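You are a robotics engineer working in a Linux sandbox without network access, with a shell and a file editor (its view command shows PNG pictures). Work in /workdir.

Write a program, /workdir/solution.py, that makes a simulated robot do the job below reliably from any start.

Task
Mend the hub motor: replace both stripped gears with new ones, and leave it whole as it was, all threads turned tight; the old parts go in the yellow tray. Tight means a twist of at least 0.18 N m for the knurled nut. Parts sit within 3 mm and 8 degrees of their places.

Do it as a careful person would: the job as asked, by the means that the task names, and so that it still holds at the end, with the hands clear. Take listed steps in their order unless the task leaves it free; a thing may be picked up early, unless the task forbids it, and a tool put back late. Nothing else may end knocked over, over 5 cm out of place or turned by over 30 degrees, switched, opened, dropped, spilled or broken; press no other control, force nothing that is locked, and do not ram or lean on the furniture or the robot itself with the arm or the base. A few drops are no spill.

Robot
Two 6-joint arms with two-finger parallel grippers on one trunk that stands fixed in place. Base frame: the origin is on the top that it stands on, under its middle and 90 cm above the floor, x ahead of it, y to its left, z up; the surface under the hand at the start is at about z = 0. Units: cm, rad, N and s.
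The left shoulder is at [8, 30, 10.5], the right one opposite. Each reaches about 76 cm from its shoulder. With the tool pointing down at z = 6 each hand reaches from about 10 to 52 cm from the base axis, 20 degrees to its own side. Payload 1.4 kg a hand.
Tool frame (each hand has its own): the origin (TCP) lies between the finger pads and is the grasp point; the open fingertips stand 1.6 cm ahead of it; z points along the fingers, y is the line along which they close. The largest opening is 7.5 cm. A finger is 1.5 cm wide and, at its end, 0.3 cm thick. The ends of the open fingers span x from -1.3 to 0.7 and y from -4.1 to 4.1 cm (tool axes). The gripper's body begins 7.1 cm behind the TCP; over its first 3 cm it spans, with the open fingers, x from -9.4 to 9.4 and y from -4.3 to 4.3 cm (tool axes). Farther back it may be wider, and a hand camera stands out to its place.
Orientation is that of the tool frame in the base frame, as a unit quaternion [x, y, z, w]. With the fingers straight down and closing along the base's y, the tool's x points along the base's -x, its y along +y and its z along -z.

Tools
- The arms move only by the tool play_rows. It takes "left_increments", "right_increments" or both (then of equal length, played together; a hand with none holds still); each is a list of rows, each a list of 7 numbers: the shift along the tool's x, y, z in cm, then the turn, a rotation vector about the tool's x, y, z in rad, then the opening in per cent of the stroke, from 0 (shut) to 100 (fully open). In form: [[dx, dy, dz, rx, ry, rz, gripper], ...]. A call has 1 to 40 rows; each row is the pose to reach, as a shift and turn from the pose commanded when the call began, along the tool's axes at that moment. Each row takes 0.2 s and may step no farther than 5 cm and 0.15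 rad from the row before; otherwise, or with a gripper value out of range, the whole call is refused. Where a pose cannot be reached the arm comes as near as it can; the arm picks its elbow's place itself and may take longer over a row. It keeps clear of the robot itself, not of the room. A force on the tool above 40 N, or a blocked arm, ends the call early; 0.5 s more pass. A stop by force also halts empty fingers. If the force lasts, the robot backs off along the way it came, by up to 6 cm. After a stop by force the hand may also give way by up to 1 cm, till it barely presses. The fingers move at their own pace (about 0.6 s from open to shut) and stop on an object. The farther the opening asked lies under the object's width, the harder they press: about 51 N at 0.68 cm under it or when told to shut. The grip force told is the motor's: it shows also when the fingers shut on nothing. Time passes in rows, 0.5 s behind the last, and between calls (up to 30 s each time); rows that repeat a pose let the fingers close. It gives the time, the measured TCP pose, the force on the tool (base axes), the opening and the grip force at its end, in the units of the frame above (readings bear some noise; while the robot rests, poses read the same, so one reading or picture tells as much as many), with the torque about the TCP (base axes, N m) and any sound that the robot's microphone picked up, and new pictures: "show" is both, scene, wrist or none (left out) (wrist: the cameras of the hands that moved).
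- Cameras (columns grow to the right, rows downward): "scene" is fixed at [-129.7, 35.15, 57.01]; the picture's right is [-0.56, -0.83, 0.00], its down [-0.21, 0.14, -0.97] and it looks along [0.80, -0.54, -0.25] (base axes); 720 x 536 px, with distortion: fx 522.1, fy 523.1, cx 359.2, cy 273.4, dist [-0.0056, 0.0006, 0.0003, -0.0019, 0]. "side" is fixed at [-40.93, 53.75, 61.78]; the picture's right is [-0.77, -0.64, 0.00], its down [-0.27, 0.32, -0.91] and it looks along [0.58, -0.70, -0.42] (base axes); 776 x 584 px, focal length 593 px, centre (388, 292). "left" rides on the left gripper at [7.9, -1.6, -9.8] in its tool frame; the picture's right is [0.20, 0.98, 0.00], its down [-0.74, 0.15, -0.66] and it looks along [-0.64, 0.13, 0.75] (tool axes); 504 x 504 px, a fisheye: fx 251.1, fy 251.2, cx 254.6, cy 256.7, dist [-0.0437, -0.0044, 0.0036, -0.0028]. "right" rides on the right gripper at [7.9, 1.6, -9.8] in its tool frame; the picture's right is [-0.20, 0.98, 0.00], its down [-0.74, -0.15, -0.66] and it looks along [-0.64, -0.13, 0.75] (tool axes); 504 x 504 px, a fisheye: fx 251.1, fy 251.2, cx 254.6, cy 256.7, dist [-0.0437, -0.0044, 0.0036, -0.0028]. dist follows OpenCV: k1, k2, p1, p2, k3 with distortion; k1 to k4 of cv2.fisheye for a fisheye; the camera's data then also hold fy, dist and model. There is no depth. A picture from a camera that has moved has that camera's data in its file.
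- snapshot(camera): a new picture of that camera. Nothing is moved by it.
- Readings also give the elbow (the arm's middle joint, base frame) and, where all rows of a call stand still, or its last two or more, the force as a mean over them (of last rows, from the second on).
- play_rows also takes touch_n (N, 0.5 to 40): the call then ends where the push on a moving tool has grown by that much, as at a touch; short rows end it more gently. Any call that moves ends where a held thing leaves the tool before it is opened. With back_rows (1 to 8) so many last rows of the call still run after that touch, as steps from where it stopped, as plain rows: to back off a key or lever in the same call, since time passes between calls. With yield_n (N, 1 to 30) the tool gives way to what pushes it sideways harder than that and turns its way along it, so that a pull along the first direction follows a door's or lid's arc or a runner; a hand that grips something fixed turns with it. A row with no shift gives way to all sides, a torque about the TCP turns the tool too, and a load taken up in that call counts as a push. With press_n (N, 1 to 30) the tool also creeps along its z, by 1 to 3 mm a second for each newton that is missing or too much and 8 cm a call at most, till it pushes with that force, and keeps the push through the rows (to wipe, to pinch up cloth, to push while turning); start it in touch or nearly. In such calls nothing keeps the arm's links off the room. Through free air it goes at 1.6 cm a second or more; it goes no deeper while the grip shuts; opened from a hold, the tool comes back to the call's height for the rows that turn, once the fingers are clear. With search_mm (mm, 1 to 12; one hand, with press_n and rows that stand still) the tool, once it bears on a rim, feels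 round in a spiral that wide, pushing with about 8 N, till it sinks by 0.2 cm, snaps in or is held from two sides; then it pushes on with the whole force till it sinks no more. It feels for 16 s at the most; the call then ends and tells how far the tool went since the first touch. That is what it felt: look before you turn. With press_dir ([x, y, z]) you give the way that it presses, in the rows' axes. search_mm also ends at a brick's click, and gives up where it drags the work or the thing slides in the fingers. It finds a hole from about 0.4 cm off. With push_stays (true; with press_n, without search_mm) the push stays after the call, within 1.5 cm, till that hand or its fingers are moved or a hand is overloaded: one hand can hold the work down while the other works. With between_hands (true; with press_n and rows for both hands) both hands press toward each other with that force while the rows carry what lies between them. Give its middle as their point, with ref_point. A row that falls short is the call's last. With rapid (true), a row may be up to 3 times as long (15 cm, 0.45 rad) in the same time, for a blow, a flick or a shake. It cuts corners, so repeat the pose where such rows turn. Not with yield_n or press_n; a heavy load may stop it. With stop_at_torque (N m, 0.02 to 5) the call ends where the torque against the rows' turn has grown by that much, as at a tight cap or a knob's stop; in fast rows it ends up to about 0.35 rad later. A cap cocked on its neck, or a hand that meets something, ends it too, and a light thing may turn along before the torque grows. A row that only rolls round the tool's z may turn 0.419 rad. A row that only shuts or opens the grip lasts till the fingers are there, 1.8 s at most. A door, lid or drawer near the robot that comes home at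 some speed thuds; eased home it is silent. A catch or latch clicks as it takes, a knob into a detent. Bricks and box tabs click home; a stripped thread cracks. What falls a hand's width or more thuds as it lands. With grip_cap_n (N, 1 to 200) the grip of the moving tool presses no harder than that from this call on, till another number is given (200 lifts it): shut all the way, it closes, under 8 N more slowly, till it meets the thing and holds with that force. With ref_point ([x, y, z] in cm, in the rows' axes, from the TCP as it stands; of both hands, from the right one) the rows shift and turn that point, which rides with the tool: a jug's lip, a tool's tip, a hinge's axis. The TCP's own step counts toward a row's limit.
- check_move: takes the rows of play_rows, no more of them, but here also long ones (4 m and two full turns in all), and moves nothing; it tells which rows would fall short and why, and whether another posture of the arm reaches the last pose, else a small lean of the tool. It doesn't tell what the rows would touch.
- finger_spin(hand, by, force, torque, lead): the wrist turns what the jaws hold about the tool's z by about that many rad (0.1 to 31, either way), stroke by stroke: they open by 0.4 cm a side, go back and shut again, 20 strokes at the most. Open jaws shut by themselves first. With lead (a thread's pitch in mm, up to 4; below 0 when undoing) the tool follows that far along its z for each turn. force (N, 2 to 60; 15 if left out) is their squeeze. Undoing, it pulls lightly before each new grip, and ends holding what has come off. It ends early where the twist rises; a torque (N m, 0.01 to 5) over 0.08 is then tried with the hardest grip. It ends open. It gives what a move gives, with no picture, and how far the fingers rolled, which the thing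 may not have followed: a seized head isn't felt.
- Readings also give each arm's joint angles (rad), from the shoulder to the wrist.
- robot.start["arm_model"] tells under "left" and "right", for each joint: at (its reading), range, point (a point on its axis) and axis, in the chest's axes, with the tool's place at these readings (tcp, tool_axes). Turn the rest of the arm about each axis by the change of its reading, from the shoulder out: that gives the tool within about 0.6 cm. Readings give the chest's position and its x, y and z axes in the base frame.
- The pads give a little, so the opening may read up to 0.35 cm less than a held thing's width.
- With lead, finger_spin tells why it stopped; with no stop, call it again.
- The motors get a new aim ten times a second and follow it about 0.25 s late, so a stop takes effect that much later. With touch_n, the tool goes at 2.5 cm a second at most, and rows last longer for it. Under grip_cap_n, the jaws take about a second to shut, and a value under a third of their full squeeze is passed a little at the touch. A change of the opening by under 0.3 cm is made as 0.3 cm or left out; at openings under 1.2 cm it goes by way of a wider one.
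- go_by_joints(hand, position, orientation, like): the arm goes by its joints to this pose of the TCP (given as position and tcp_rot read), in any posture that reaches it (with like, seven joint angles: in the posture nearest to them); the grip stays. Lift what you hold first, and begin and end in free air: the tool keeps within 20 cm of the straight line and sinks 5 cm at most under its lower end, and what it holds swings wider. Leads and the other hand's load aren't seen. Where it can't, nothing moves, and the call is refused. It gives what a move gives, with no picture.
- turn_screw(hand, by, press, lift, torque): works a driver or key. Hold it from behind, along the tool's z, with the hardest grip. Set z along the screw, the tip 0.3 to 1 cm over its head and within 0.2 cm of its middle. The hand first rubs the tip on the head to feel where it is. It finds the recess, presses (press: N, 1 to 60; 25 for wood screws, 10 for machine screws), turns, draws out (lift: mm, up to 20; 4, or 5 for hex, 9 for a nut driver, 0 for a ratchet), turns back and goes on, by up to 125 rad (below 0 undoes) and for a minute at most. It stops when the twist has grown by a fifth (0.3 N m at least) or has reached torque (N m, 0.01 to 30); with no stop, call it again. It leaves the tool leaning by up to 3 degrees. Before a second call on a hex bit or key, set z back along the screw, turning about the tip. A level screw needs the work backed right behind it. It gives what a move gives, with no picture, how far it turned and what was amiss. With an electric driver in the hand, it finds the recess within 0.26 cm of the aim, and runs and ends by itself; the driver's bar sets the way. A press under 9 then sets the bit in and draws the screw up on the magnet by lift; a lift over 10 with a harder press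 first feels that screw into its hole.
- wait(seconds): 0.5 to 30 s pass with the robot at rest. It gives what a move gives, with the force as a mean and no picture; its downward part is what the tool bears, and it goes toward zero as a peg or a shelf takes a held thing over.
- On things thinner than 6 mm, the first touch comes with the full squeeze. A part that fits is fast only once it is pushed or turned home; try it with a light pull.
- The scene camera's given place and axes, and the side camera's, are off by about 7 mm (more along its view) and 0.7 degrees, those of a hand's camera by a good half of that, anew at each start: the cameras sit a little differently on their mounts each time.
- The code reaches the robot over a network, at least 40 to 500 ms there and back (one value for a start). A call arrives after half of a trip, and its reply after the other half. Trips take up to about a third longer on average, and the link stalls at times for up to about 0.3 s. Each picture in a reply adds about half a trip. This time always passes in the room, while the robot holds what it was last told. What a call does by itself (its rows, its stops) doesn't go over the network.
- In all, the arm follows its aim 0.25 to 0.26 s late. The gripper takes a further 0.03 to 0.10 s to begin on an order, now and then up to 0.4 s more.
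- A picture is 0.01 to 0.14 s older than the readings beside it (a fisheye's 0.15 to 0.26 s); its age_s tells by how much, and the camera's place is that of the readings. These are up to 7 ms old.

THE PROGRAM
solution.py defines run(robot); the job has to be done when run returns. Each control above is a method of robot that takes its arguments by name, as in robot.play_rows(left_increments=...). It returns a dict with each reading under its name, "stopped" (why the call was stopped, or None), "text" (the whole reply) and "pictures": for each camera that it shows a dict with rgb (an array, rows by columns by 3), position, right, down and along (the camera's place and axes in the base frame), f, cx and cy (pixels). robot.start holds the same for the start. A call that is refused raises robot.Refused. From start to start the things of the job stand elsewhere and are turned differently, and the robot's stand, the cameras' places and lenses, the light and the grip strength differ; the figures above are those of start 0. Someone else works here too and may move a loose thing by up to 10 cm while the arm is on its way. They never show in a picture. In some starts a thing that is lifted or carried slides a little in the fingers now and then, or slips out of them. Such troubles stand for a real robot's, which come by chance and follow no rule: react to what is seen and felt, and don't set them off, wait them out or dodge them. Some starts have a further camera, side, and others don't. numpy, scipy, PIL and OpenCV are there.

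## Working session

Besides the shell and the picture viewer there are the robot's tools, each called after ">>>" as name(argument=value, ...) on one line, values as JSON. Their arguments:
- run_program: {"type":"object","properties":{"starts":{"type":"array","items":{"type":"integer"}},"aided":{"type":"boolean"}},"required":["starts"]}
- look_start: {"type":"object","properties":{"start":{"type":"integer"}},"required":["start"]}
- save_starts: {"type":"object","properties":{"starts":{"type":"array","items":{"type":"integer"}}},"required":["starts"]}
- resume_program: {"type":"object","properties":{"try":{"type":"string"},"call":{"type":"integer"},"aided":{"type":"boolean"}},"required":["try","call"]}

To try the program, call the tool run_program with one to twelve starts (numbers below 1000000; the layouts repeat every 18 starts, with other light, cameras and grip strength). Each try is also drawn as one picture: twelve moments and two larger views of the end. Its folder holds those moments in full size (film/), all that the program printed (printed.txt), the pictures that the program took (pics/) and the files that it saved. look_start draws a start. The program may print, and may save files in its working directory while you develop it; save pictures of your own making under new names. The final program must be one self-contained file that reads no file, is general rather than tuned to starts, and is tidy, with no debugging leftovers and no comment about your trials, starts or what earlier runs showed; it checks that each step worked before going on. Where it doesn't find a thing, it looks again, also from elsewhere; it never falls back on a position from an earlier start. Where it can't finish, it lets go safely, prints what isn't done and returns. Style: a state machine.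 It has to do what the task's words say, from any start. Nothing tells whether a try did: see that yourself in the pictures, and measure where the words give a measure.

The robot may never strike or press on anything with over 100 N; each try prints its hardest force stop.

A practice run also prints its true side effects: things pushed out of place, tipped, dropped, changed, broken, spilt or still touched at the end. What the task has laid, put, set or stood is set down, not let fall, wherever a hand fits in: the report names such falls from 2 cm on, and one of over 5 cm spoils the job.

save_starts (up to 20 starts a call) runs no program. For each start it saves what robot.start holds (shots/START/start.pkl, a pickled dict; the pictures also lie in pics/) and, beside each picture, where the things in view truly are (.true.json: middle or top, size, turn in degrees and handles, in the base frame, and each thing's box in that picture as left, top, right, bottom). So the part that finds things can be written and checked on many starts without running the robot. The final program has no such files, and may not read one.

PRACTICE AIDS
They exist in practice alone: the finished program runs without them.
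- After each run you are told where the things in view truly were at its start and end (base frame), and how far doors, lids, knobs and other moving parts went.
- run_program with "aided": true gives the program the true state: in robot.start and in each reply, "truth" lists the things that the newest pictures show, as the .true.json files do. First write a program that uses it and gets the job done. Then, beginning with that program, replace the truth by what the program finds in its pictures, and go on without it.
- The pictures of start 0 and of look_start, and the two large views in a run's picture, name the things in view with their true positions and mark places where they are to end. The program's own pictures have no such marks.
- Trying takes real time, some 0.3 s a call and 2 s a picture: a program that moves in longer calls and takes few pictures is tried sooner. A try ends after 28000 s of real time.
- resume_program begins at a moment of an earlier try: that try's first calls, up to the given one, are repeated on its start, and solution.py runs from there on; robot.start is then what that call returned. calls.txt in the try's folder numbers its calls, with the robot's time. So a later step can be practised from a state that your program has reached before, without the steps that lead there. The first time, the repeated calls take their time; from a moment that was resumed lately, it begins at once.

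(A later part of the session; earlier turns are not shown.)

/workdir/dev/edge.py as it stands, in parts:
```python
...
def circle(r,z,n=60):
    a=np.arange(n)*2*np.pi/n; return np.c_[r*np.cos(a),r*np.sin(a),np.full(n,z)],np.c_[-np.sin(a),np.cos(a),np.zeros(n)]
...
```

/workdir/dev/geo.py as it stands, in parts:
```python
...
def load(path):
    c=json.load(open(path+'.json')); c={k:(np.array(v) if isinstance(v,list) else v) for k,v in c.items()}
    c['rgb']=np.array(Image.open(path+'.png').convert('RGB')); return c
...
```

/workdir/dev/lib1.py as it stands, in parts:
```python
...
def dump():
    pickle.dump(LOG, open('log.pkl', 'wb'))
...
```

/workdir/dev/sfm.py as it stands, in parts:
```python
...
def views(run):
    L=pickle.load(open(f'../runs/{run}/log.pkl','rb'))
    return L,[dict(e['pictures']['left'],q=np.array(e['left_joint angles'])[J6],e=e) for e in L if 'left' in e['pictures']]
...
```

```bash
mkdir -p /workdir/dev/src; cd /workdir/dev/src; cat > a_geometry.py <<'EOF'
import cv2
import numpy as np
from scipy.ndimage import gaussian_filter1d
from scipy.spatial.transform import Rotation

UP = np.array([0.0, 0.0, 1.0])
DEG = np.pi / 180


class Setback(Exception):
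    """A step did not work; the state machine looks again and decides anew."""


class GiveUp(Exception):
    """The job cannot be finished."""


# ---------------------------------------------------------------- geometry

def turn(vector):
    return cv2.Rodrigues(np.asarray(vector, float))[0]


def turn_z(angle):
    return turn([0.0, 0.0, angle])


def turn_vector(matrix):
    return Rotation.from_matrix(matrix).as_rotvec()


def turn_between(a, b):
    """The shortest turn that takes the unit vector a to b."""
    axis = np.cross(a, b)
    return turn(axis * np.arctan2(norm(axis), a @ b) / (norm(axis) + 1e-12))


def norm(v):
    return np.linalg.norm(v, axis=-1)


def unit(v):
    return v / (norm(v)[..., None] + 1e-12)


def wrap(angle, period=2 * np.pi):
    return (angle + period / 2) % period - period / 2


def heading(angle):
    return np.stack([np.cos(angle), np.sin(angle), np.zeros_like(angle)], -1)


def bearing(v):
    return np.arctan2(v[..., 1], v[..., 0])


def at_height(point, z):
    return np.array([point[0], point[1], z])


def orthonormal(matrix):
    u, _, v = np.linalg.svd(matrix)
    return u @ v


class Pose:
    """A frame: its origin p and its axes, the columns of R."""

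    def __init__(self, p, R=None):
        self.p = np.array(p, float)
        self.R = np.eye(3) if R is None else R

    def __matmul__(self, other):
        return Pose(self.out(other.p), self.R @ other.R)

    def inverse(self):
        return Pose(-self.p @ self.R, self.R.T)

    def out(self, points):
        return np.asarray(points, float) @ self.R.T + self.p

    def into(self, points):
        return (np.asarray(points, float) - self.p) @ self.R

    def moved(self, shift, rotation=(0.0, 0.0, 0.0)):
        return Pose(self.p + shift, turn(rotation) @ self.R)

    def way_to(self, other):
        return np.r_[other.p - self.p, turn_vector(other.R @ self.R.T)]

    def towards(self, other, share):
        way = self.way_to(other) * share
        return self.moved(way[:3], way[3:])


def gauss_newton(residuals, x, steps=6, robust=None):
    """Least squares for x, which is counted in standard deviations of a prior at zero."""
    x = np.array(x, float)
    for _ in range(steps):
        r = residuals(x)
        jacobian = np.stack([residuals(x + d) - r for d in np.eye(len(x)) * 1e-4], 1) / 1e-4
        weighted = jacobian.T / (1 + (r / robust) ** 2) if robust else jacobian.T
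        step = np.linalg.solve(weighted @ jacobian + np.eye(len(x)), weighted @ r + x)
        x -= step
        if np.abs(jacobian @ step).max(initial=0) < 0.02:
            break
    return x
EOF
cat > b_camera.py <<'EOF'


# ---------------------------------------------------------------- pictures

class View:
    """A picture of the hand's fisheye camera, with the camera's pose."""

    def __init__(self, picture):
        self.rgb = np.asarray(picture["rgb"], np.uint8)
        self.focal = np.array([picture["f"], picture.get("fy", picture["f"])])
        self.centre = np.array([picture["cx"], picture["cy"]])
        self.bend = np.array(picture["dist"][:4], float)
        axes = np.stack([picture["right"], picture["down"], picture["along"]], 1)
        self.told = Pose(picture["position"], orthonormal(axes))
        self.pose = self.told
        self.hidden = np.zeros(self.rgb.shape[:2], bool)

    def _stretch(self, angle):
        s, k = angle * angle, self.bend
        return 1 + s * (k[0] + s * (k[1] + s * (k[2] + s * k[3])))

    def pixels(self, local):
        """Where points, given in the camera's frame, show."""
        off = np.hypot(local[..., 0], local[..., 1]) + 1e-12
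        angle = np.minimum(np.arctan2(off, local[..., 2]), 1.4)
        return local[..., :2] * (angle * self._stretch(angle) / off)[..., None] * self.focal + self.centre

    def project(self, points):
        return self.pixels(self.pose.into(points))

    def slopes(self, local):
        """Derivatives of pixels() by the points."""
        return np.stack([self.pixels(local + d) - self.pixels(local - d) for d in np.eye(3) * 1e-3], -1) / 2e-3

    def local_rays(self, uv):
        flat = (np.asarray(uv, float) - self.centre) / self.focal
        angle = off = norm(flat)
        for _ in range(10):
            angle = off / self._stretch(np.minimum(angle, 1.4))
        return np.concatenate([unit(flat) * np.sin(angle)[..., None], np.cos(angle)[..., None]], -1)

    def rays(self, uv):
        return self.local_rays(uv) @ self.pose.R.T

    def on_level(self, uv, z):
        """Where the rays through these pixels meet the level z."""
        rays = self.rays(uv)
        return self.pose.p + rays * ((z - self.pose.p[2]) / np.minimum(rays[..., 2], -1e-3))[..., None]

    def shows(self, uv):
        """Which pixels lie in the picture's circle and are not behind the gripper."""
        rows, columns = self.hidden.shape
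        inside = norm(uv - self.centre) < 0.485 * columns
        inside &= (uv > 2).all(-1) & (uv < [columns - 3, rows - 3]).all(-1)
        index = np.where(inside[..., None], uv + 0.5, 0).astype(int)
        return inside & ~self.hidden[index[..., 1], index[..., 0]]

    def colours(self, uv, image=None):
        image = self.rgb.astype(np.float32) if image is None else image
        grid = np.asarray(uv, np.float32)
        flat = grid.reshape(-1, 2)
        spare = -len(flat) % 512
        rows = np.concatenate([flat, np.zeros((spare, 2), np.float32)]).reshape(-1, 512, 2)
        taken = cv2.remap(image, rows[..., 0], rows[..., 1], cv2.INTER_CUBIC)
        return taken.reshape(len(flat) + spare, -1)[:len(flat)].reshape(grid.shape[:-1] + image.shape[2:])


def find_edges(image, view, uv, normals, reach, sign):
    """The offset, along each normal, of the best edge near it. sign 1: the image falls along the normal."""
    offsets = np.arange(-reach - 2, reach + 2.01, 0.5)
    profile = view.colours(uv[:, None] + offsets[:, None] * normals[:, None], image)
    slope = 2 * gaussian_filter1d(profile.reshape(len(uv), len(offsets), -1), 1.2, axis=1, order=1)
    strength = norm(slope) * (slope.sum(2) * sign[:, None] <= 0)
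    nearness = np.exp(-0.5 * (offsets / (reach + 0.5)) ** 2)
    best = (strength * nearness)[:, 3:-3].argmax(1) + 3
    before, peak, after = (strength[np.arange(len(uv)), best + k] for k in (-1, 0, 1))
    found = (peak >= before) & (peak >= after) & (peak > 5)
    return offsets[best] + 0.25 * (before - after) / np.minimum(before - 2 * peak + after, -1e-6), found


def fit_outline(views, outline, spread, reaches, images=None, noise=0.5):
    """Fits the parameters of an outline to the edges in the views.

    outline(parameters, view) gives points in the camera's frame, the outline's outward direction at them,
    which of them count, and the sign of each edge. spread is the prior of the parameters, round zero.
    Returns the parameters, the share of the points that lie on an edge, and their number.
    """
    spread = np.asarray(spread, float)
    images = images or [view.rgb.astype(np.float32) for view in views]
    x = np.zeros(len(spread))
    for reach in reaches:
        seen, counted = [], 0
        for view, image in zip(views, images):
            points, along, outward, counts, sign = outline(x * spread, view)
            uv = view.pixels(points)
            tangents = unit(view.pixels(points + 0.01 * along) - uv)
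            normals = tangents[:, ::-1] * [1, -1]
            normals *= np.where(((view.pixels(points + 0.01 * outward) - uv) * normals).sum(1) < 0, -1, 1)[:, None]
            counts = counts & view.shows(uv)
            offset, found = find_edges(image, view, uv, normals, reach, sign)
            found &= counts
            counted += counts.sum()
            seen.append((view, found, (uv + normals * offset[:, None])[found], normals[found]))

        def residuals(x):
            return np.concatenate([((view.pixels(outline(x * spread, view)[0][found]) - uv) * normals).sum(1)
                                   for view, found, uv, normals in seen]) / noise

        x = gauss_newton(residuals, x, 3, max(0.6, reach / 4) / noise)
    on_edge = int((np.abs(residuals(x)) * noise < 0.9).sum())
    return x * spread, on_edge / max(counted, 1), on_edge
EOF
cat > c_map.py <<'EOF'


# ---------------------------------------------------------------- a map of the room's features

def features(view):
    """SIFT points of a view and their descriptors, scaled so that a dot product tells their likeness."""
    grey = cv2.cvtColor(view.rgb, cv2.COLOR_RGB2GRAY)
    sift = cv2.SIFT_create(contrastThreshold=0.022, enable_precise_upscale=True)
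    keys, descriptors = sift.detectAndCompute(grey, None)
    if descriptors is None:
        return np.zeros((0, 2)), np.zeros((0, 128), np.float32)
    uv = np.array([key.pt for key in keys])
    keep = view.shows(uv) & (np.array([key.size for key in keys]) < 14)
    return uv[keep], np.sqrt(descriptors / descriptors.sum(1, keepdims=True))[keep]


def best_pairs(likeness, allowed, ratio):
    """Rows and columns that choose each other, clearly, among the allowed pairs."""
    score = np.where(allowed, likeness, 0)
    if min(score.shape) < 2:
        return np.zeros(0, int), np.zeros(0, int)
    columns = score.argmax(1)
    second, first = np.partition(score, -2, 1)[:, -2:].T
    rows = np.arange(len(columns))
    good = (score.argmax(0)[columns] == rows) & (first > 0.86) & (1 - first < ratio * (1 - second))
    return rows[good], columns[good]


def pose_slopes(view, pose, points):
    """Pixels of the points, and their derivatives by the points and by a shift and turn of the camera."""
    local = pose.into(points)
    by_point = view.slopes(local) @ pose.R.T
    return view.pixels(local), by_point, np.concatenate([-by_point, np.cross(by_point, (points - pose.p)[:, None])], 2)


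class FeatureMap:
    """Feature points in space, from a bundle adjustment that also corrects the poses of the given views."""

    def __init__(self, views):
        found = [features(view) for view in views]
        for gate, ratio, softness in ((0.05, 0.55, (4, 3, 2, 1.5, 1, 1, 0.7, 0.7)), (0.005, 0.7, (1, 0.7, 0.5, 0.5, 0.5))):
            self.points, owner, index, uv, descriptors = self._tracks(views, found, gate, ratio)
            for soft in softness:
                error, firmness = self._adjust(views, owner, index, uv, soft)
        good = (error < 1.0) & (np.bincount(index, error < 1.0)[index] >= 2)
        self.support = np.bincount(owner[good], minlength=len(views))
        self.index, self.descriptors = index[good], descriptors[good]
        self.covariance = 0.3 ** 2 * np.linalg.inv(firmness)

    @staticmethod
    def _tracks(views, found, gate, ratio):
        """Chains matching features through the views and gives each chain a first place."""
        rays = [view.rays(uv) for view, (uv, _) in zip(views, found)]
        chains = {}
        for i, a in enumerate(views):
            for j, b in enumerate(views[:i]):
                base = b.pose.p - a.pose.p
                if norm(base) < 2:
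                    continue
                allowed = np.abs(unit(np.cross(base, rays[i])) @ rays[j].T) < gate
                allowed &= (rays[i] @ unit(base))[:, None] > rays[j] @ unit(base) - gate
                for m, n in zip(*best_pairs(found[i][1] @ found[j][1].T, allowed, ratio)):
                    one, other = chains.get((i, m), {i: m}), chains.get((j, n), {j: n})
                    if not one.keys() & other.keys():
                        joined = {**one, **other}
                        chains.update({key: joined for key in joined.items()})
        depths = np.geomspace(8, 500, 60)
        points, sightings = [], []
        for chain in {id(chain): chain for chain in chains.values() if len(chain) >= 3}.values():
            eyes = np.array([views[i].pose.p for i in chain])
            towards = np.array([rays[i][m] for i, m in chain.items()])
            places = eyes[0] + depths[:, None] * towards[0]
            misfit = norm(unit(places[:, None] - eyes) - towards).mean(1)
            if misfit.min() < gate + 0.01:
                sightings += [(i, len(points), m) for i, m in chain.items()]
                points.append(places[misfit.argmin()])
        if len(points) < 60:
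            raise Setback("too few features to correct the arm's readings by")
        owner, index, _ = np.array(sightings).T
        return (np.array(points), owner, index, np.array([found[i][0][m] for i, _, m in sightings]),
                np.array([found[i][1][m] for i, _, m in sightings]))

    def _adjust(self, views, owner, index, uv, soft):
        """One robust step of the bundle adjustment."""
        n, m = len(views), len(self.points)
        cameras, camera_pull = np.zeros((n, 6, n, 6)), np.zeros((n, 6))
        firmness, point_pull = np.tile(np.eye(3) * 1e-6, (m, 1, 1)), np.zeros((m, 3))
        link, error = np.zeros((m, n, 6, 3)), np.zeros(len(uv))
        prior = np.array([0.1] * 3 + [1.0] * 3)
        for i, view in enumerate(views):
            mine = owner == i
            k = index[mine]
            pixels, by_point, by_pose = pose_slopes(view, view.pose, self.points[k])
            r = pixels - uv[mine]
            error[mine] = norm(r)
            w = 1 / (1 + (norm(r) / soft) ** 2)
            cameras[i, :, i] = np.einsum("k,kai,kaj->ij", w, by_pose, by_pose) + np.diag(prior)
            camera_pull[i] = np.einsum("k,kai,ka->i", w, by_pose, r) + prior * view.told.way_to(view.pose)
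            firmness[k] += np.einsum("k,kai,kaj->kij", w, by_point, by_point)
            point_pull[k] += np.einsum("k,kai,ka->ki", w, by_point, r)
            link[k, i] = np.einsum("k,kai,kaj->kij", w, by_pose, by_point)
        link = link.reshape(m, 6 * n, 3)
        loose = np.linalg.inv(firmness)
        gain = link @ loose
        reduced = cameras.reshape(6 * n, 6 * n) - np.tensordot(gain, link, ([0, 2], [0, 2]))
        step = -np.linalg.solve(reduced, camera_pull.ravel() - np.einsum("kij,kj->i", gain, point_pull))
        shift = -np.einsum("kij,kj->ki", loose, point_pull + step @ link)
        most = 0.3 * norm(self.points - views[0].pose.p)
        self.points += shift * np.minimum(1, most / (norm(shift) + 1e-9))[:, None]
        for view, way in zip(views, step.reshape(n, 6)):
            view.pose = view.pose.moved(way[:3], way[3:])
        return error, firmness

    def reframe(self, views, pivot, rotation, scale):
        """Turns and scales the map and its views about a point."""
        self.points = pivot + scale * (self.points - pivot) @ rotation.T
        self.covariance = rotation @ self.covariance @ rotation.T
        for view in views:
            view.pose = Pose(pivot + scale * rotation @ (view.pose.p - pivot), rotation @ view.pose.R)

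    def locate(self, view, spread):
        """Corrects view.pose, good to about spread (shifts, turns), by the map; tells how many points agreed."""
        uv, descriptors = features(view)
        expected = view.project(self.points)[self.index]
        near = np.abs(uv[:, None] - expected).max(2) < 10
        rows, columns = best_pairs(descriptors @ self.descriptors.T, near, 1.01)
        if len(rows) < 12:
            return 0
        uv, index = uv[rows], self.index[columns]
        pose, prior = view.pose, np.repeat(spread, 3) ** -2.0
        for soft in (12, 6, 3, 2, 2):
            pixels, by_point, by_pose = pose_slopes(view, pose, self.points[index])
            trust = np.linalg.inv(by_point @ self.covariance[index] @ by_point.transpose(0, 2, 1) + 0.3 ** 2 * np.eye(2))
            r = pixels - uv
            misfit = np.einsum("ka,kab,kb->k", r, trust, r)
            weighted = (trust @ by_pose) / (1 + misfit / soft ** 2)[:, None, None]
            way = -np.linalg.solve(np.einsum("kai,kaj->ij", weighted, by_pose) + np.diag(prior),
                                   np.einsum("kai,ka->i", weighted, r) + prior * view.pose.way_to(pose))
            pose = pose.moved(way[:3], way[3:])
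        agreed = int((misfit < 9).sum())
        if agreed >= 12:
            view.pose = pose
        return agreed
EOF
cat > d_chain.py <<'EOF'


# ---------------------------------------------------------------- the arm's kinematics

JOINTS = [0, 1, 3, 4, 5, 6]
LINK_WEIGHTS = np.array([0.0, 13.7, 9.8, 4.4, 3.9, 6.9])


class Chain:
    """Kinematics as the motors read them, and a fitted model of where the tool truly is."""

    SPREAD = np.r_[[0.03] * 6, [0.0, 0.002, 0.003, 0.005, 0.012, 0.02], [0.002] + [0.0004] * 5, [1.5] * 3, [0.02] * 3]
    USUAL = np.r_[[0.0] * 6, [0.0, 0.001, 0.003, 0.004, 0.011, 0.01], [-0.0025] + [-0.0003] * 5, [0.0] * 6]

    def __init__(self, start, side):
        model = start["arm_model"][side]
        chest = Pose(start["chest position"], orthonormal(np.array(start["chest axes"], float).T))
        self.rest = np.array(model["at"])[JOINTS]
        self.limits = np.array(model["range"])[JOINTS]
        self.pivots = chest.out(np.array(model["point"])[JOINTS])
        self.axes = unit(np.array(model["axis"])[JOINTS]) @ chest.R.T
        self.tool = chest @ Pose(model["tcp"], orthonormal(np.array(model["tool_axes"], float).T))
        self.errors = self.USUAL.copy()

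    def forward(self, q):
        """The tool's pose, and the joints' axes and pivots."""
        frame, axes, pivots = Pose(np.zeros(3)), [], []
        for axis, pivot, angle in zip(self.axes, self.pivots, q - self.rest):
            axes.append(frame.R @ axis)
            pivots.append(frame.out(pivot))
            rotation = turn(axis * angle)
            frame = frame @ Pose(pivot - rotation @ pivot, rotation)
        return frame @ self.tool, np.array(axes), np.array(pivots)

    def read(self, q):
        return self.forward(q)[0]

    def jacobian(self, q):
        pose, axes, pivots = self.forward(q)
        return np.vstack([np.cross(axes, pose.p - pivots).T, axes.T])

    def gravity(self, q):
        """Rough torques of the links' weights on the joints, in N m."""
        pose, axes, pivots = self.forward(q)
        middles = np.array([pivots[1], pivots[1:3].mean(0), pivots[2:4].mean(0), pivots[4], pivots[5], pose.out([0, 0, -10])])
        levers = np.cross(middles - pivots[:, None], -UP)
        return (np.einsum("jlk,jk->jl", levers, axes) * np.triu(np.ones((6, 6)))) @ LINK_WEIGHTS / 100

    def true(self, q, play, errors=None):
        """Where the tool truly is; play tells for each joint (-1 to 1) which way it moved last."""
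        e = self.errors if errors is None else errors
        pose = self.read(q + e[:6] + e[6:12] * self.gravity(q) + e[12:18] * play)
        lean = turn(e[21:24])
        return Pose(self.pivots[0] + e[18:21] + lean @ (pose.p - self.pivots[0]), lean @ pose.R)

    def solve(self, goal, q, model):
        """Joint angles near q for which model(q) is the goal."""
        for _ in range(30):
            jacobian = self.jacobian(q) * np.repeat([1, 20], 3)[:, None]
            miss = model(q).way_to(goal) * np.repeat([1, 20], 3)
            if norm(miss) < 0.003:
                return q
            step = np.linalg.solve(jacobian.T @ jacobian + 0.01 * np.eye(6), jacobian.T @ miss)
            q = q + step * min(1, 0.4 / np.abs(step).max())
        return None

    def room(self, q):
        """How far the nearest joint is from its end."""
        return -1.0 if q is None else min((q - self.limits[:, 0]).min(), (self.limits[:, 1] - q).min())
EOF
cd ..; cat > lib.py <<'EOF'
import glob,pickle,time,os
_here='/workdir/dev/src/'
for _f in sorted(glob.glob(_here+'*.py')): exec(compile(open(_f).read(),_f,'exec'))
np.set_printoptions(suppress=True,precision=3,linewidth=200)
from PIL import Image
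def save(im,name='m'): Image.fromarray(np.ascontiguousarray(im)).save(f'/workdir/pics/{name}.png')
def grid(ims,cols):
    h=max(i.shape[0] for i in ims); w=max(i.shape[1] for i in ims); rows=(len(ims)+cols-1)//cols
    W=np.zeros((h*rows,w*cols,3),np.uint8)
    for k,i in enumerate(ims): W[(k//cols)*h:(k//cols)*h+i.shape[0],(k%cols)*w:(k%cols)*w+i.shape[1]]=i
    return W
def overlay(view,uv,s=4,box=None,col=(0,255,0),centre=None,text=None):
    uv=np.asarray(uv).reshape(-1,2)
    im=cv2.resize(view.rgb,None,fx=s,fy=s,interpolation=cv2.INTER_CUBIC)
    for u in (uv+.5)*s-.5: cv2.circle(im,(int(round(u[0])),int(round(u[1]))),1,col,-1)
    if box:
        c=(uv.min(0)+uv.max(0))/2*s if centre is None else np.array(centre)*s
        im=cv2.getRectSubPix(im,(box,box),(float(c[0]),float(c[1])))
    im=np.ascontiguousarray(im[::-1,::-1])
    if text: cv2.putText(im,str(text),(4,16),0,.5,(255,255,0),1)
    return im
EOF
cat > f1.py <<'EOF'
from lib import *
runs=['003_start0','003_start3']+[f'004_start{s}' for s in (1,2,4,5,6,7)]
out={}
for run in runs:
    L=pickle.load(open(f'../runs/{run}/log.pkl','rb')); C=Chain(L[0],'left'); V=[]; play=np.zeros(6); q0=None
    for e in L:
        q=np.array(e['left_joint angles'])[JOINTS]
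        if q0 is not None: play=np.clip(play+(q-q0)/0.003,-1,1)
        q0=q
        if 'left' in e['pictures']:
            v=View(e['pictures']['left']); v.q=q; v.play=play; v.width=e['left_width']; v.tcp=Pose(e['left_position'],Rotation.from_quat(e['left_tcp_rot']).as_matrix()); V.append(v)
    A=[v for v in V if v.width>7]; F=[v for v in V if v.width<7]
    G=np.array([cv2.cvtColor(v.rgb,cv2.COLOR_RGB2GRAY) for v in A]); dark=(np.percentile(G,70,axis=0)<75).astype(np.uint8)
    for v in A: v.hidden=cv2.dilate(cv2.morphologyEx(dark,cv2.MORPH_OPEN,np.ones((5,5))),np.ones((9,9)))>0
    t=time.time(); M=FeatureMap(A); print(run,len(M.points),M.support,round(time.time()-t,1))
    a=np.arange(60)*np.pi/30
    best=None
    for dx,dy in [(0,0),(1,0),(-1,0),(0,1),(0,-1),(1,1),(-1,-1),(1,-1),(-1,1)]:
        c0=np.array([31.8+dx,6.3+dy,9.2])
        def ol(x,v):
            G=v.pose.R.T@turn([x[3],x[4],0]); h=heading(a)@G.T
            return v.pose.into(c0+x[:3])+h*5.42*(1+x[5]),heading(a+np.pi/2)@G.T,h,np.ones(60,bool),np.ones(60)
        x,s,n=fit_outline(A,ol,[1,1,1,.03,.03,.01],(12,8,5,3,2,2))
        if best is None or s>best[0]: best=(s,x,c0+x[:3])
        if s>.7: break
    s,x,c=best; print('  cover',c,np.degrees(x[3:5]),5.42*(1+x[5]),s)
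    M.reframe(A,c,turn([x[3],x[4],0]).T,1/(1+x[5]))
    out[run]=(C,A,F,M,c)
pickle.dump(out,open('f1.pkl','wb'))
EOF
python3 f1.py
```

```text
003_start0 1362 [119 289 364 405 250 187 383 181 378 375 339 314 286 226 278 268 172 184 157 177 428 433] 7.0
  cover [31.916  6.312  8.74 ] [-1.195  1.808] 5.389220285427905 0.8471454880294659
003_start3 1332 [144 317 357 340 271 197 322 182 342 361 313 320 272 222 263 288 185 167 160 201 418 442] 6.6
  cover [32.321  4.795  9.286] [-1.701 -0.633] 5.414472656940102 0.8880666049953746
004_start1 463 [122 145 173  55 138  77 152  95 166  91 106 108 185] 1.6
  cover [31.48   5.575  9.066] [-0.859 -0.331] 5.45501955041284 0.823728813559322
004_start2 587 [ 99 124 200 105 206 123 226 151 199  91  98 119 227] 2.4
  cover [31.274  5.431  9.878] [-1.982  0.477] 5.469743679006884 0.8581081081081081
004_start4 370 [ 84  86 137  83 107  77 126  76 104  72  88  83 149] 1.3
  cover [31.823  5.211  9.271] [-0.148 -1.998] 5.513060117055799 0.8838383838383839
004_start5 650 [138 154 214 130 191 150 228 181 206 138 107 169 266] 2.0
  cover [31.552  6.613  9.944] [-0.306  0.829] 5.283915521974683 0.842948717948718
004_start6 408 [ 88  85 168  91 152  92 171  93 139  71  87  87 168] 1.5
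  cover [31.8    5.952 10.063] [ 0.419 -1.309] 5.416884143439808 0.8760330578512396
004_start7 662 [193 185 246 115 231 143 223 170 214 125 154 162 279] 2.1
  cover [31.517  6.206  8.781] [-0.852  0.159] 5.4769798156030935 0.8668831168831169
```

```bash
cd /workdir/dev; ls -la . src; cat src/a_geometry.py src/b_camera.py
```

```text
.:
total 158108
drwxr-xr-x 3 agent agent      4096 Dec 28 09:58 .
drwxr-xr-x 7 agent agent      4096 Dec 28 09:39 ..
-rw-r--r-- 1 agent agent       697 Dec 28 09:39 e1.py
-rw-r--r-- 1 agent agent      1151 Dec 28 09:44 e2.py
-rw-r--r-- 1 agent agent       654 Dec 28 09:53 e3.py
-rw-r--r-- 1 agent agent      2932 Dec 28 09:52 edge.py
-rw-r--r-- 1 agent agent 161188054 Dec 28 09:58 f1.pkl
-rw-r--r-- 1 agent agent      1669 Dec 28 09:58 f1.py
-rw-r--r-- 1 agent agent      1551 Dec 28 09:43 geo.py
-rw-r--r-- 1 agent agent      2257 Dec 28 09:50 kfit.py
-rw-r--r-- 1 agent agent      1397 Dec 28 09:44 kin.py
-rw-r--r-- 1 agent agent      1144 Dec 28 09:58 lib.py
-rw-r--r-- 1 agent agent      1670 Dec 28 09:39 lib0.py
-rw-r--r-- 1 agent agent      3161 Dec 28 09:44 lib1.py
-rw-r--r-- 1 agent agent      1866 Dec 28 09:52 m1.py
-rw-r--r-- 1 agent agent      1085 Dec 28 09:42 mont.py
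-rw-r--r-- 1 agent agent      4374 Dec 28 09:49 sfm.py
-rw-r--r-- 1 agent agent    335472 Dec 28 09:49 sfm_003_start0.pkl
-rw-r--r-- 1 agent agent    302648 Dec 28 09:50 sfm_003_start3.pkl
drwxr-xr-x 2 agent agent      4096 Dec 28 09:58 src

src:
total 32
drwxr-xr-x 2 agent agent 4096 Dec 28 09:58 .
drwxr-xr-x 3 agent agent 4096 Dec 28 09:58 ..
-rw-r--r-- 1 agent agent 2812 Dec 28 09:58 a_geometry.py
-rw-r--r-- 1 agent agent 5566 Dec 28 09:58 b_camera.py
-rw-r--r-- 1 agent agent 7839 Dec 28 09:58 c_map.py
-rw-r--r-- 1 agent agent 3288 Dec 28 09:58 d_chain.py
import cv2
import numpy as np
from scipy.ndimage import gaussian_filter1d
from scipy.spatial.transform import Rotation

UP = np.array([0.0, 0.0, 1.0])
DEG = np.pi / 180


class Setback(Exception):
    """A step did not work; the state machine looks again and decides anew."""


class GiveUp(Exception):
    """The job cannot be finished."""


# ---------------------------------------------------------------- geometry

def turn(vector):
    return cv2.Rodrigues(np.asarray(vector, float))[0]


def turn_z(angle):
    return turn([0.0, 0.0, angle])


def turn_vector(matrix):
    return Rotation.from_matrix(matrix).as_rotvec()


def turn_between(a, b):
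    """The shortest turn that takes the unit vector a to b."""
    axis = np.cross(a, b)
    return turn(axis * np.arctan2(norm(axis), a @ b) / (norm(axis) + 1e-12))


def norm(v):
    return np.linalg.norm(v, axis=-1)


def unit(v):
    return v / (norm(v)[..., None] + 1e-12)


def wrap(angle, period=2 * np.pi):
    return (angle + period / 2) % period - period / 2


def heading(angle):
    return np.stack([np.cos(angle), np.sin(angle), np.zeros_like(angle)], -1)


def bearing(v):
    return np.arctan2(v[..., 1], v[..., 0])


def at_height(point, z):
    return np.array([point[0], point[1], z])


def orthonormal(matrix):
    u, _, v = np.linalg.svd(matrix)
    return u @ v


class Pose:
    """A frame: its origin p and its axes, the columns of R."""

    def __init__(self, p, R=None):
        self.p = np.array(p, float)
        self.R = np.eye(3) if R is None else R

    def __matmul__(self, other):
        return Pose(self.out(other.p), self.R @ other.R)

    def inverse(self):
        return Pose(-self.p @ self.R, self.R.T)

    def out(self, points):
        return np.asarray(points, float) @ self.R.T + self.p

    def into(self, points):
        return (np.asarray(points, float) - self.p) @ self.R

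    def moved(self, shift, rotation=(0.0, 0.0, 0.0)):
        return Pose(self.p + shift, turn(rotation) @ self.R)

    def way_to(self, other):
        return np.r_[other.p - self.p, turn_vector(other.R @ self.R.T)]

    def towards(self, other, share):
        way = self.way_to(other) * share
        return self.moved(way[:3], way[3:])


def gauss_newton(residuals, x, steps=6, robust=None):
    """Least squares for x, which is counted in standard deviations of a prior at zero."""
    x = np.array(x, float)
    for _ in range(steps):
        r = residuals(x)
        jacobian = np.stack([residuals(x + d) - r for d in np.eye(len(x)) * 1e-4], 1) / 1e-4
        weighted = jacobian.T / (1 + (r / robust) ** 2) if robust else jacobian.T
        step = np.linalg.solve(weighted @ jacobian + np.eye(len(x)), weighted @ r + x)
        x -= step
        if np.abs(jacobian @ step).max(initial=0) < 0.02:
            break
    return x


# ---------------------------------------------------------------- pictures

class View:
    """A picture of the hand's fisheye camera, with the camera's pose."""

    def __init__(self, picture):
        self.rgb = np.asarray(picture["rgb"], np.uint8)
        self.focal = np.array([picture["f"], picture.get("fy", picture["f"])])
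        self.centre = np.array([picture["cx"], picture["cy"]])
        self.bend = np.array(picture["dist"][:4], float)
        axes = np.stack([picture["right"], picture["down"], picture["along"]], 1)
        self.told = Pose(picture["position"], orthonormal(axes))
        self.pose = self.told
        self.hidden = np.zeros(self.rgb.shape[:2], bool)

    def _stretch(self, angle):
        s, k = angle * angle, self.bend
        return 1 + s * (k[0] + s * (k[1] + s * (k[2] + s * k[3])))

    def pixels(self, local):
        """Where points, given in the camera's frame, show."""
        off = np.hypot(local[..., 0], local[..., 1]) + 1e-12
        angle = np.minimum(np.arctan2(off, local[..., 2]), 1.4)
        return local[..., :2] * (angle * self._stretch(angle) / off)[..., None] * self.focal + self.centre

    def project(self, points):
        return self.pixels(self.pose.into(points))

    def slopes(self, local):
        """Derivatives of pixels() by the points."""
        return np.stack([self.pixels(local + d) - self.pixels(local - d) for d in np.eye(3) * 1e-3], -1) / 2e-3

    def local_rays(self, uv):
        flat = (np.asarray(uv, float) - self.centre) / self.focal
        angle = off = norm(flat)
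        for _ in range(10):
            angle = off / self._stretch(np.minimum(angle, 1.4))
        return np.concatenate([unit(flat) * np.sin(angle)[..., None], np.cos(angle)[..., None]], -1)

    def rays(self, uv):
        return self.local_rays(uv) @ self.pose.R.T

    def on_level(self, uv, z):
        """Where the rays through these pixels meet the level z."""
        rays = self.rays(uv)
        return self.pose.p + rays * ((z - self.pose.p[2]) / np.minimum(rays[..., 2], -1e-3))[..., None]

    def shows(self, uv):
        """Which pixels lie in the picture's circle and are not behind the gripper."""
        rows, columns = self.hidden.shape
        inside = norm(uv - self.centre) < 0.485 * columns
        inside &= (uv > 2).all(-1) & (uv < [columns - 3, rows - 3]).all(-1)
        index = np.where(inside[..., None], uv + 0.5, 0).astype(int)
        return inside & ~self.hidden[index[..., 1], index[..., 0]]

    def colours(self, uv, image=None):
        image = self.rgb.astype(np.float32) if image is None else image
        grid = np.asarray(uv, np.float32)
        flat = grid.reshape(-1, 2)
        spare = -len(flat) % 512
        rows = np.concatenate([flat, np.zeros((spare, 2), np.float32)]).reshape(-1, 512, 2)
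        taken = cv2.remap(image, rows[..., 0], rows[..., 1], cv2.INTER_CUBIC)
        return taken.reshape(len(flat) + spare, -1)[:len(flat)].reshape(grid.shape[:-1] + image.shape[2:])


def find_edges(image, view, uv, normals, reach, sign):
    """The offset, along each normal, of the best edge near it. sign 1: the image falls along the normal."""
    offsets = np.arange(-reach - 2, reach + 2.01, 0.5)
    profile = view.colours(uv[:, None] + offsets[:, None] * normals[:, None], image)
    slope = 2 * gaussian_filter1d(profile.reshape(len(uv), len(offsets), -1), 1.2, axis=1, order=1)
    strength = norm(slope) * (slope.sum(2) * sign[:, None] <= 0)
    nearness = np.exp(-0.5 * (offsets / (reach + 0.5)) ** 2)
    best = (strength * nearness)[:, 3:-3].argmax(1) + 3
    before, peak, after = (strength[np.arange(len(uv)), best + k] for k in (-1, 0, 1))
    found = (peak >= before) & (peak >= after) & (peak > 5)
    return offsets[best] + 0.25 * (before - after) / np.minimum(before - 2 * peak + after, -1e-6), found


def fit_outline(views, outline, spread, reaches, images=None, noise=0.5):
    """Fits the parameters of an outline to the edges in the views.

    outline(parameters, view) gives points in the camera's frame, the outline's outward direction at them,
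    which of them count, and the sign of each edge. spread is the prior of the parameters, round zero.
    Returns the parameters, the share of the points that lie on an edge, and their number.
    """
    spread = np.asarray(spread, float)
    images = images or [view.rgb.astype(np.float32) for view in views]
    x = np.zeros(len(spread))
    for reach in reaches:
        seen, counted = [], 0
        for view, image in zip(views, images):
            points, along, outward, counts, sign = outline(x * spread, view)
            uv = view.pixels(points)
            tangents = unit(view.pixels(points + 0.01 * along) - uv)
            normals = tangents[:, ::-1] * [1, -1]
            normals *= np.where(((view.pixels(points + 0.01 * outward) - uv) * normals).sum(1) < 0, -1, 1)[:, None]
            counts = counts & view.shows(uv)
            offset, found = find_edges(image, view, uv, normals, reach, sign)
            found &= counts
            counted += counts.sum()
            seen.append((view, found, (uv + normals * offset[:, None])[found], normals[found]))

        def residuals(x):
            return np.concatenate([((view.pixels(outline(x * spread, view)[0][found]) - uv) * normals).sum(1)
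                                   for view, found, uv, normals in seen]) / noise

        x = gauss_newton(residuals, x, 3, max(0.6, reach / 4) / noise)
    on_edge = int((np.abs(residuals(x)) * noise < 0.9).sum())
    return x * spread, on_edge / max(counted, 1), on_edge
```

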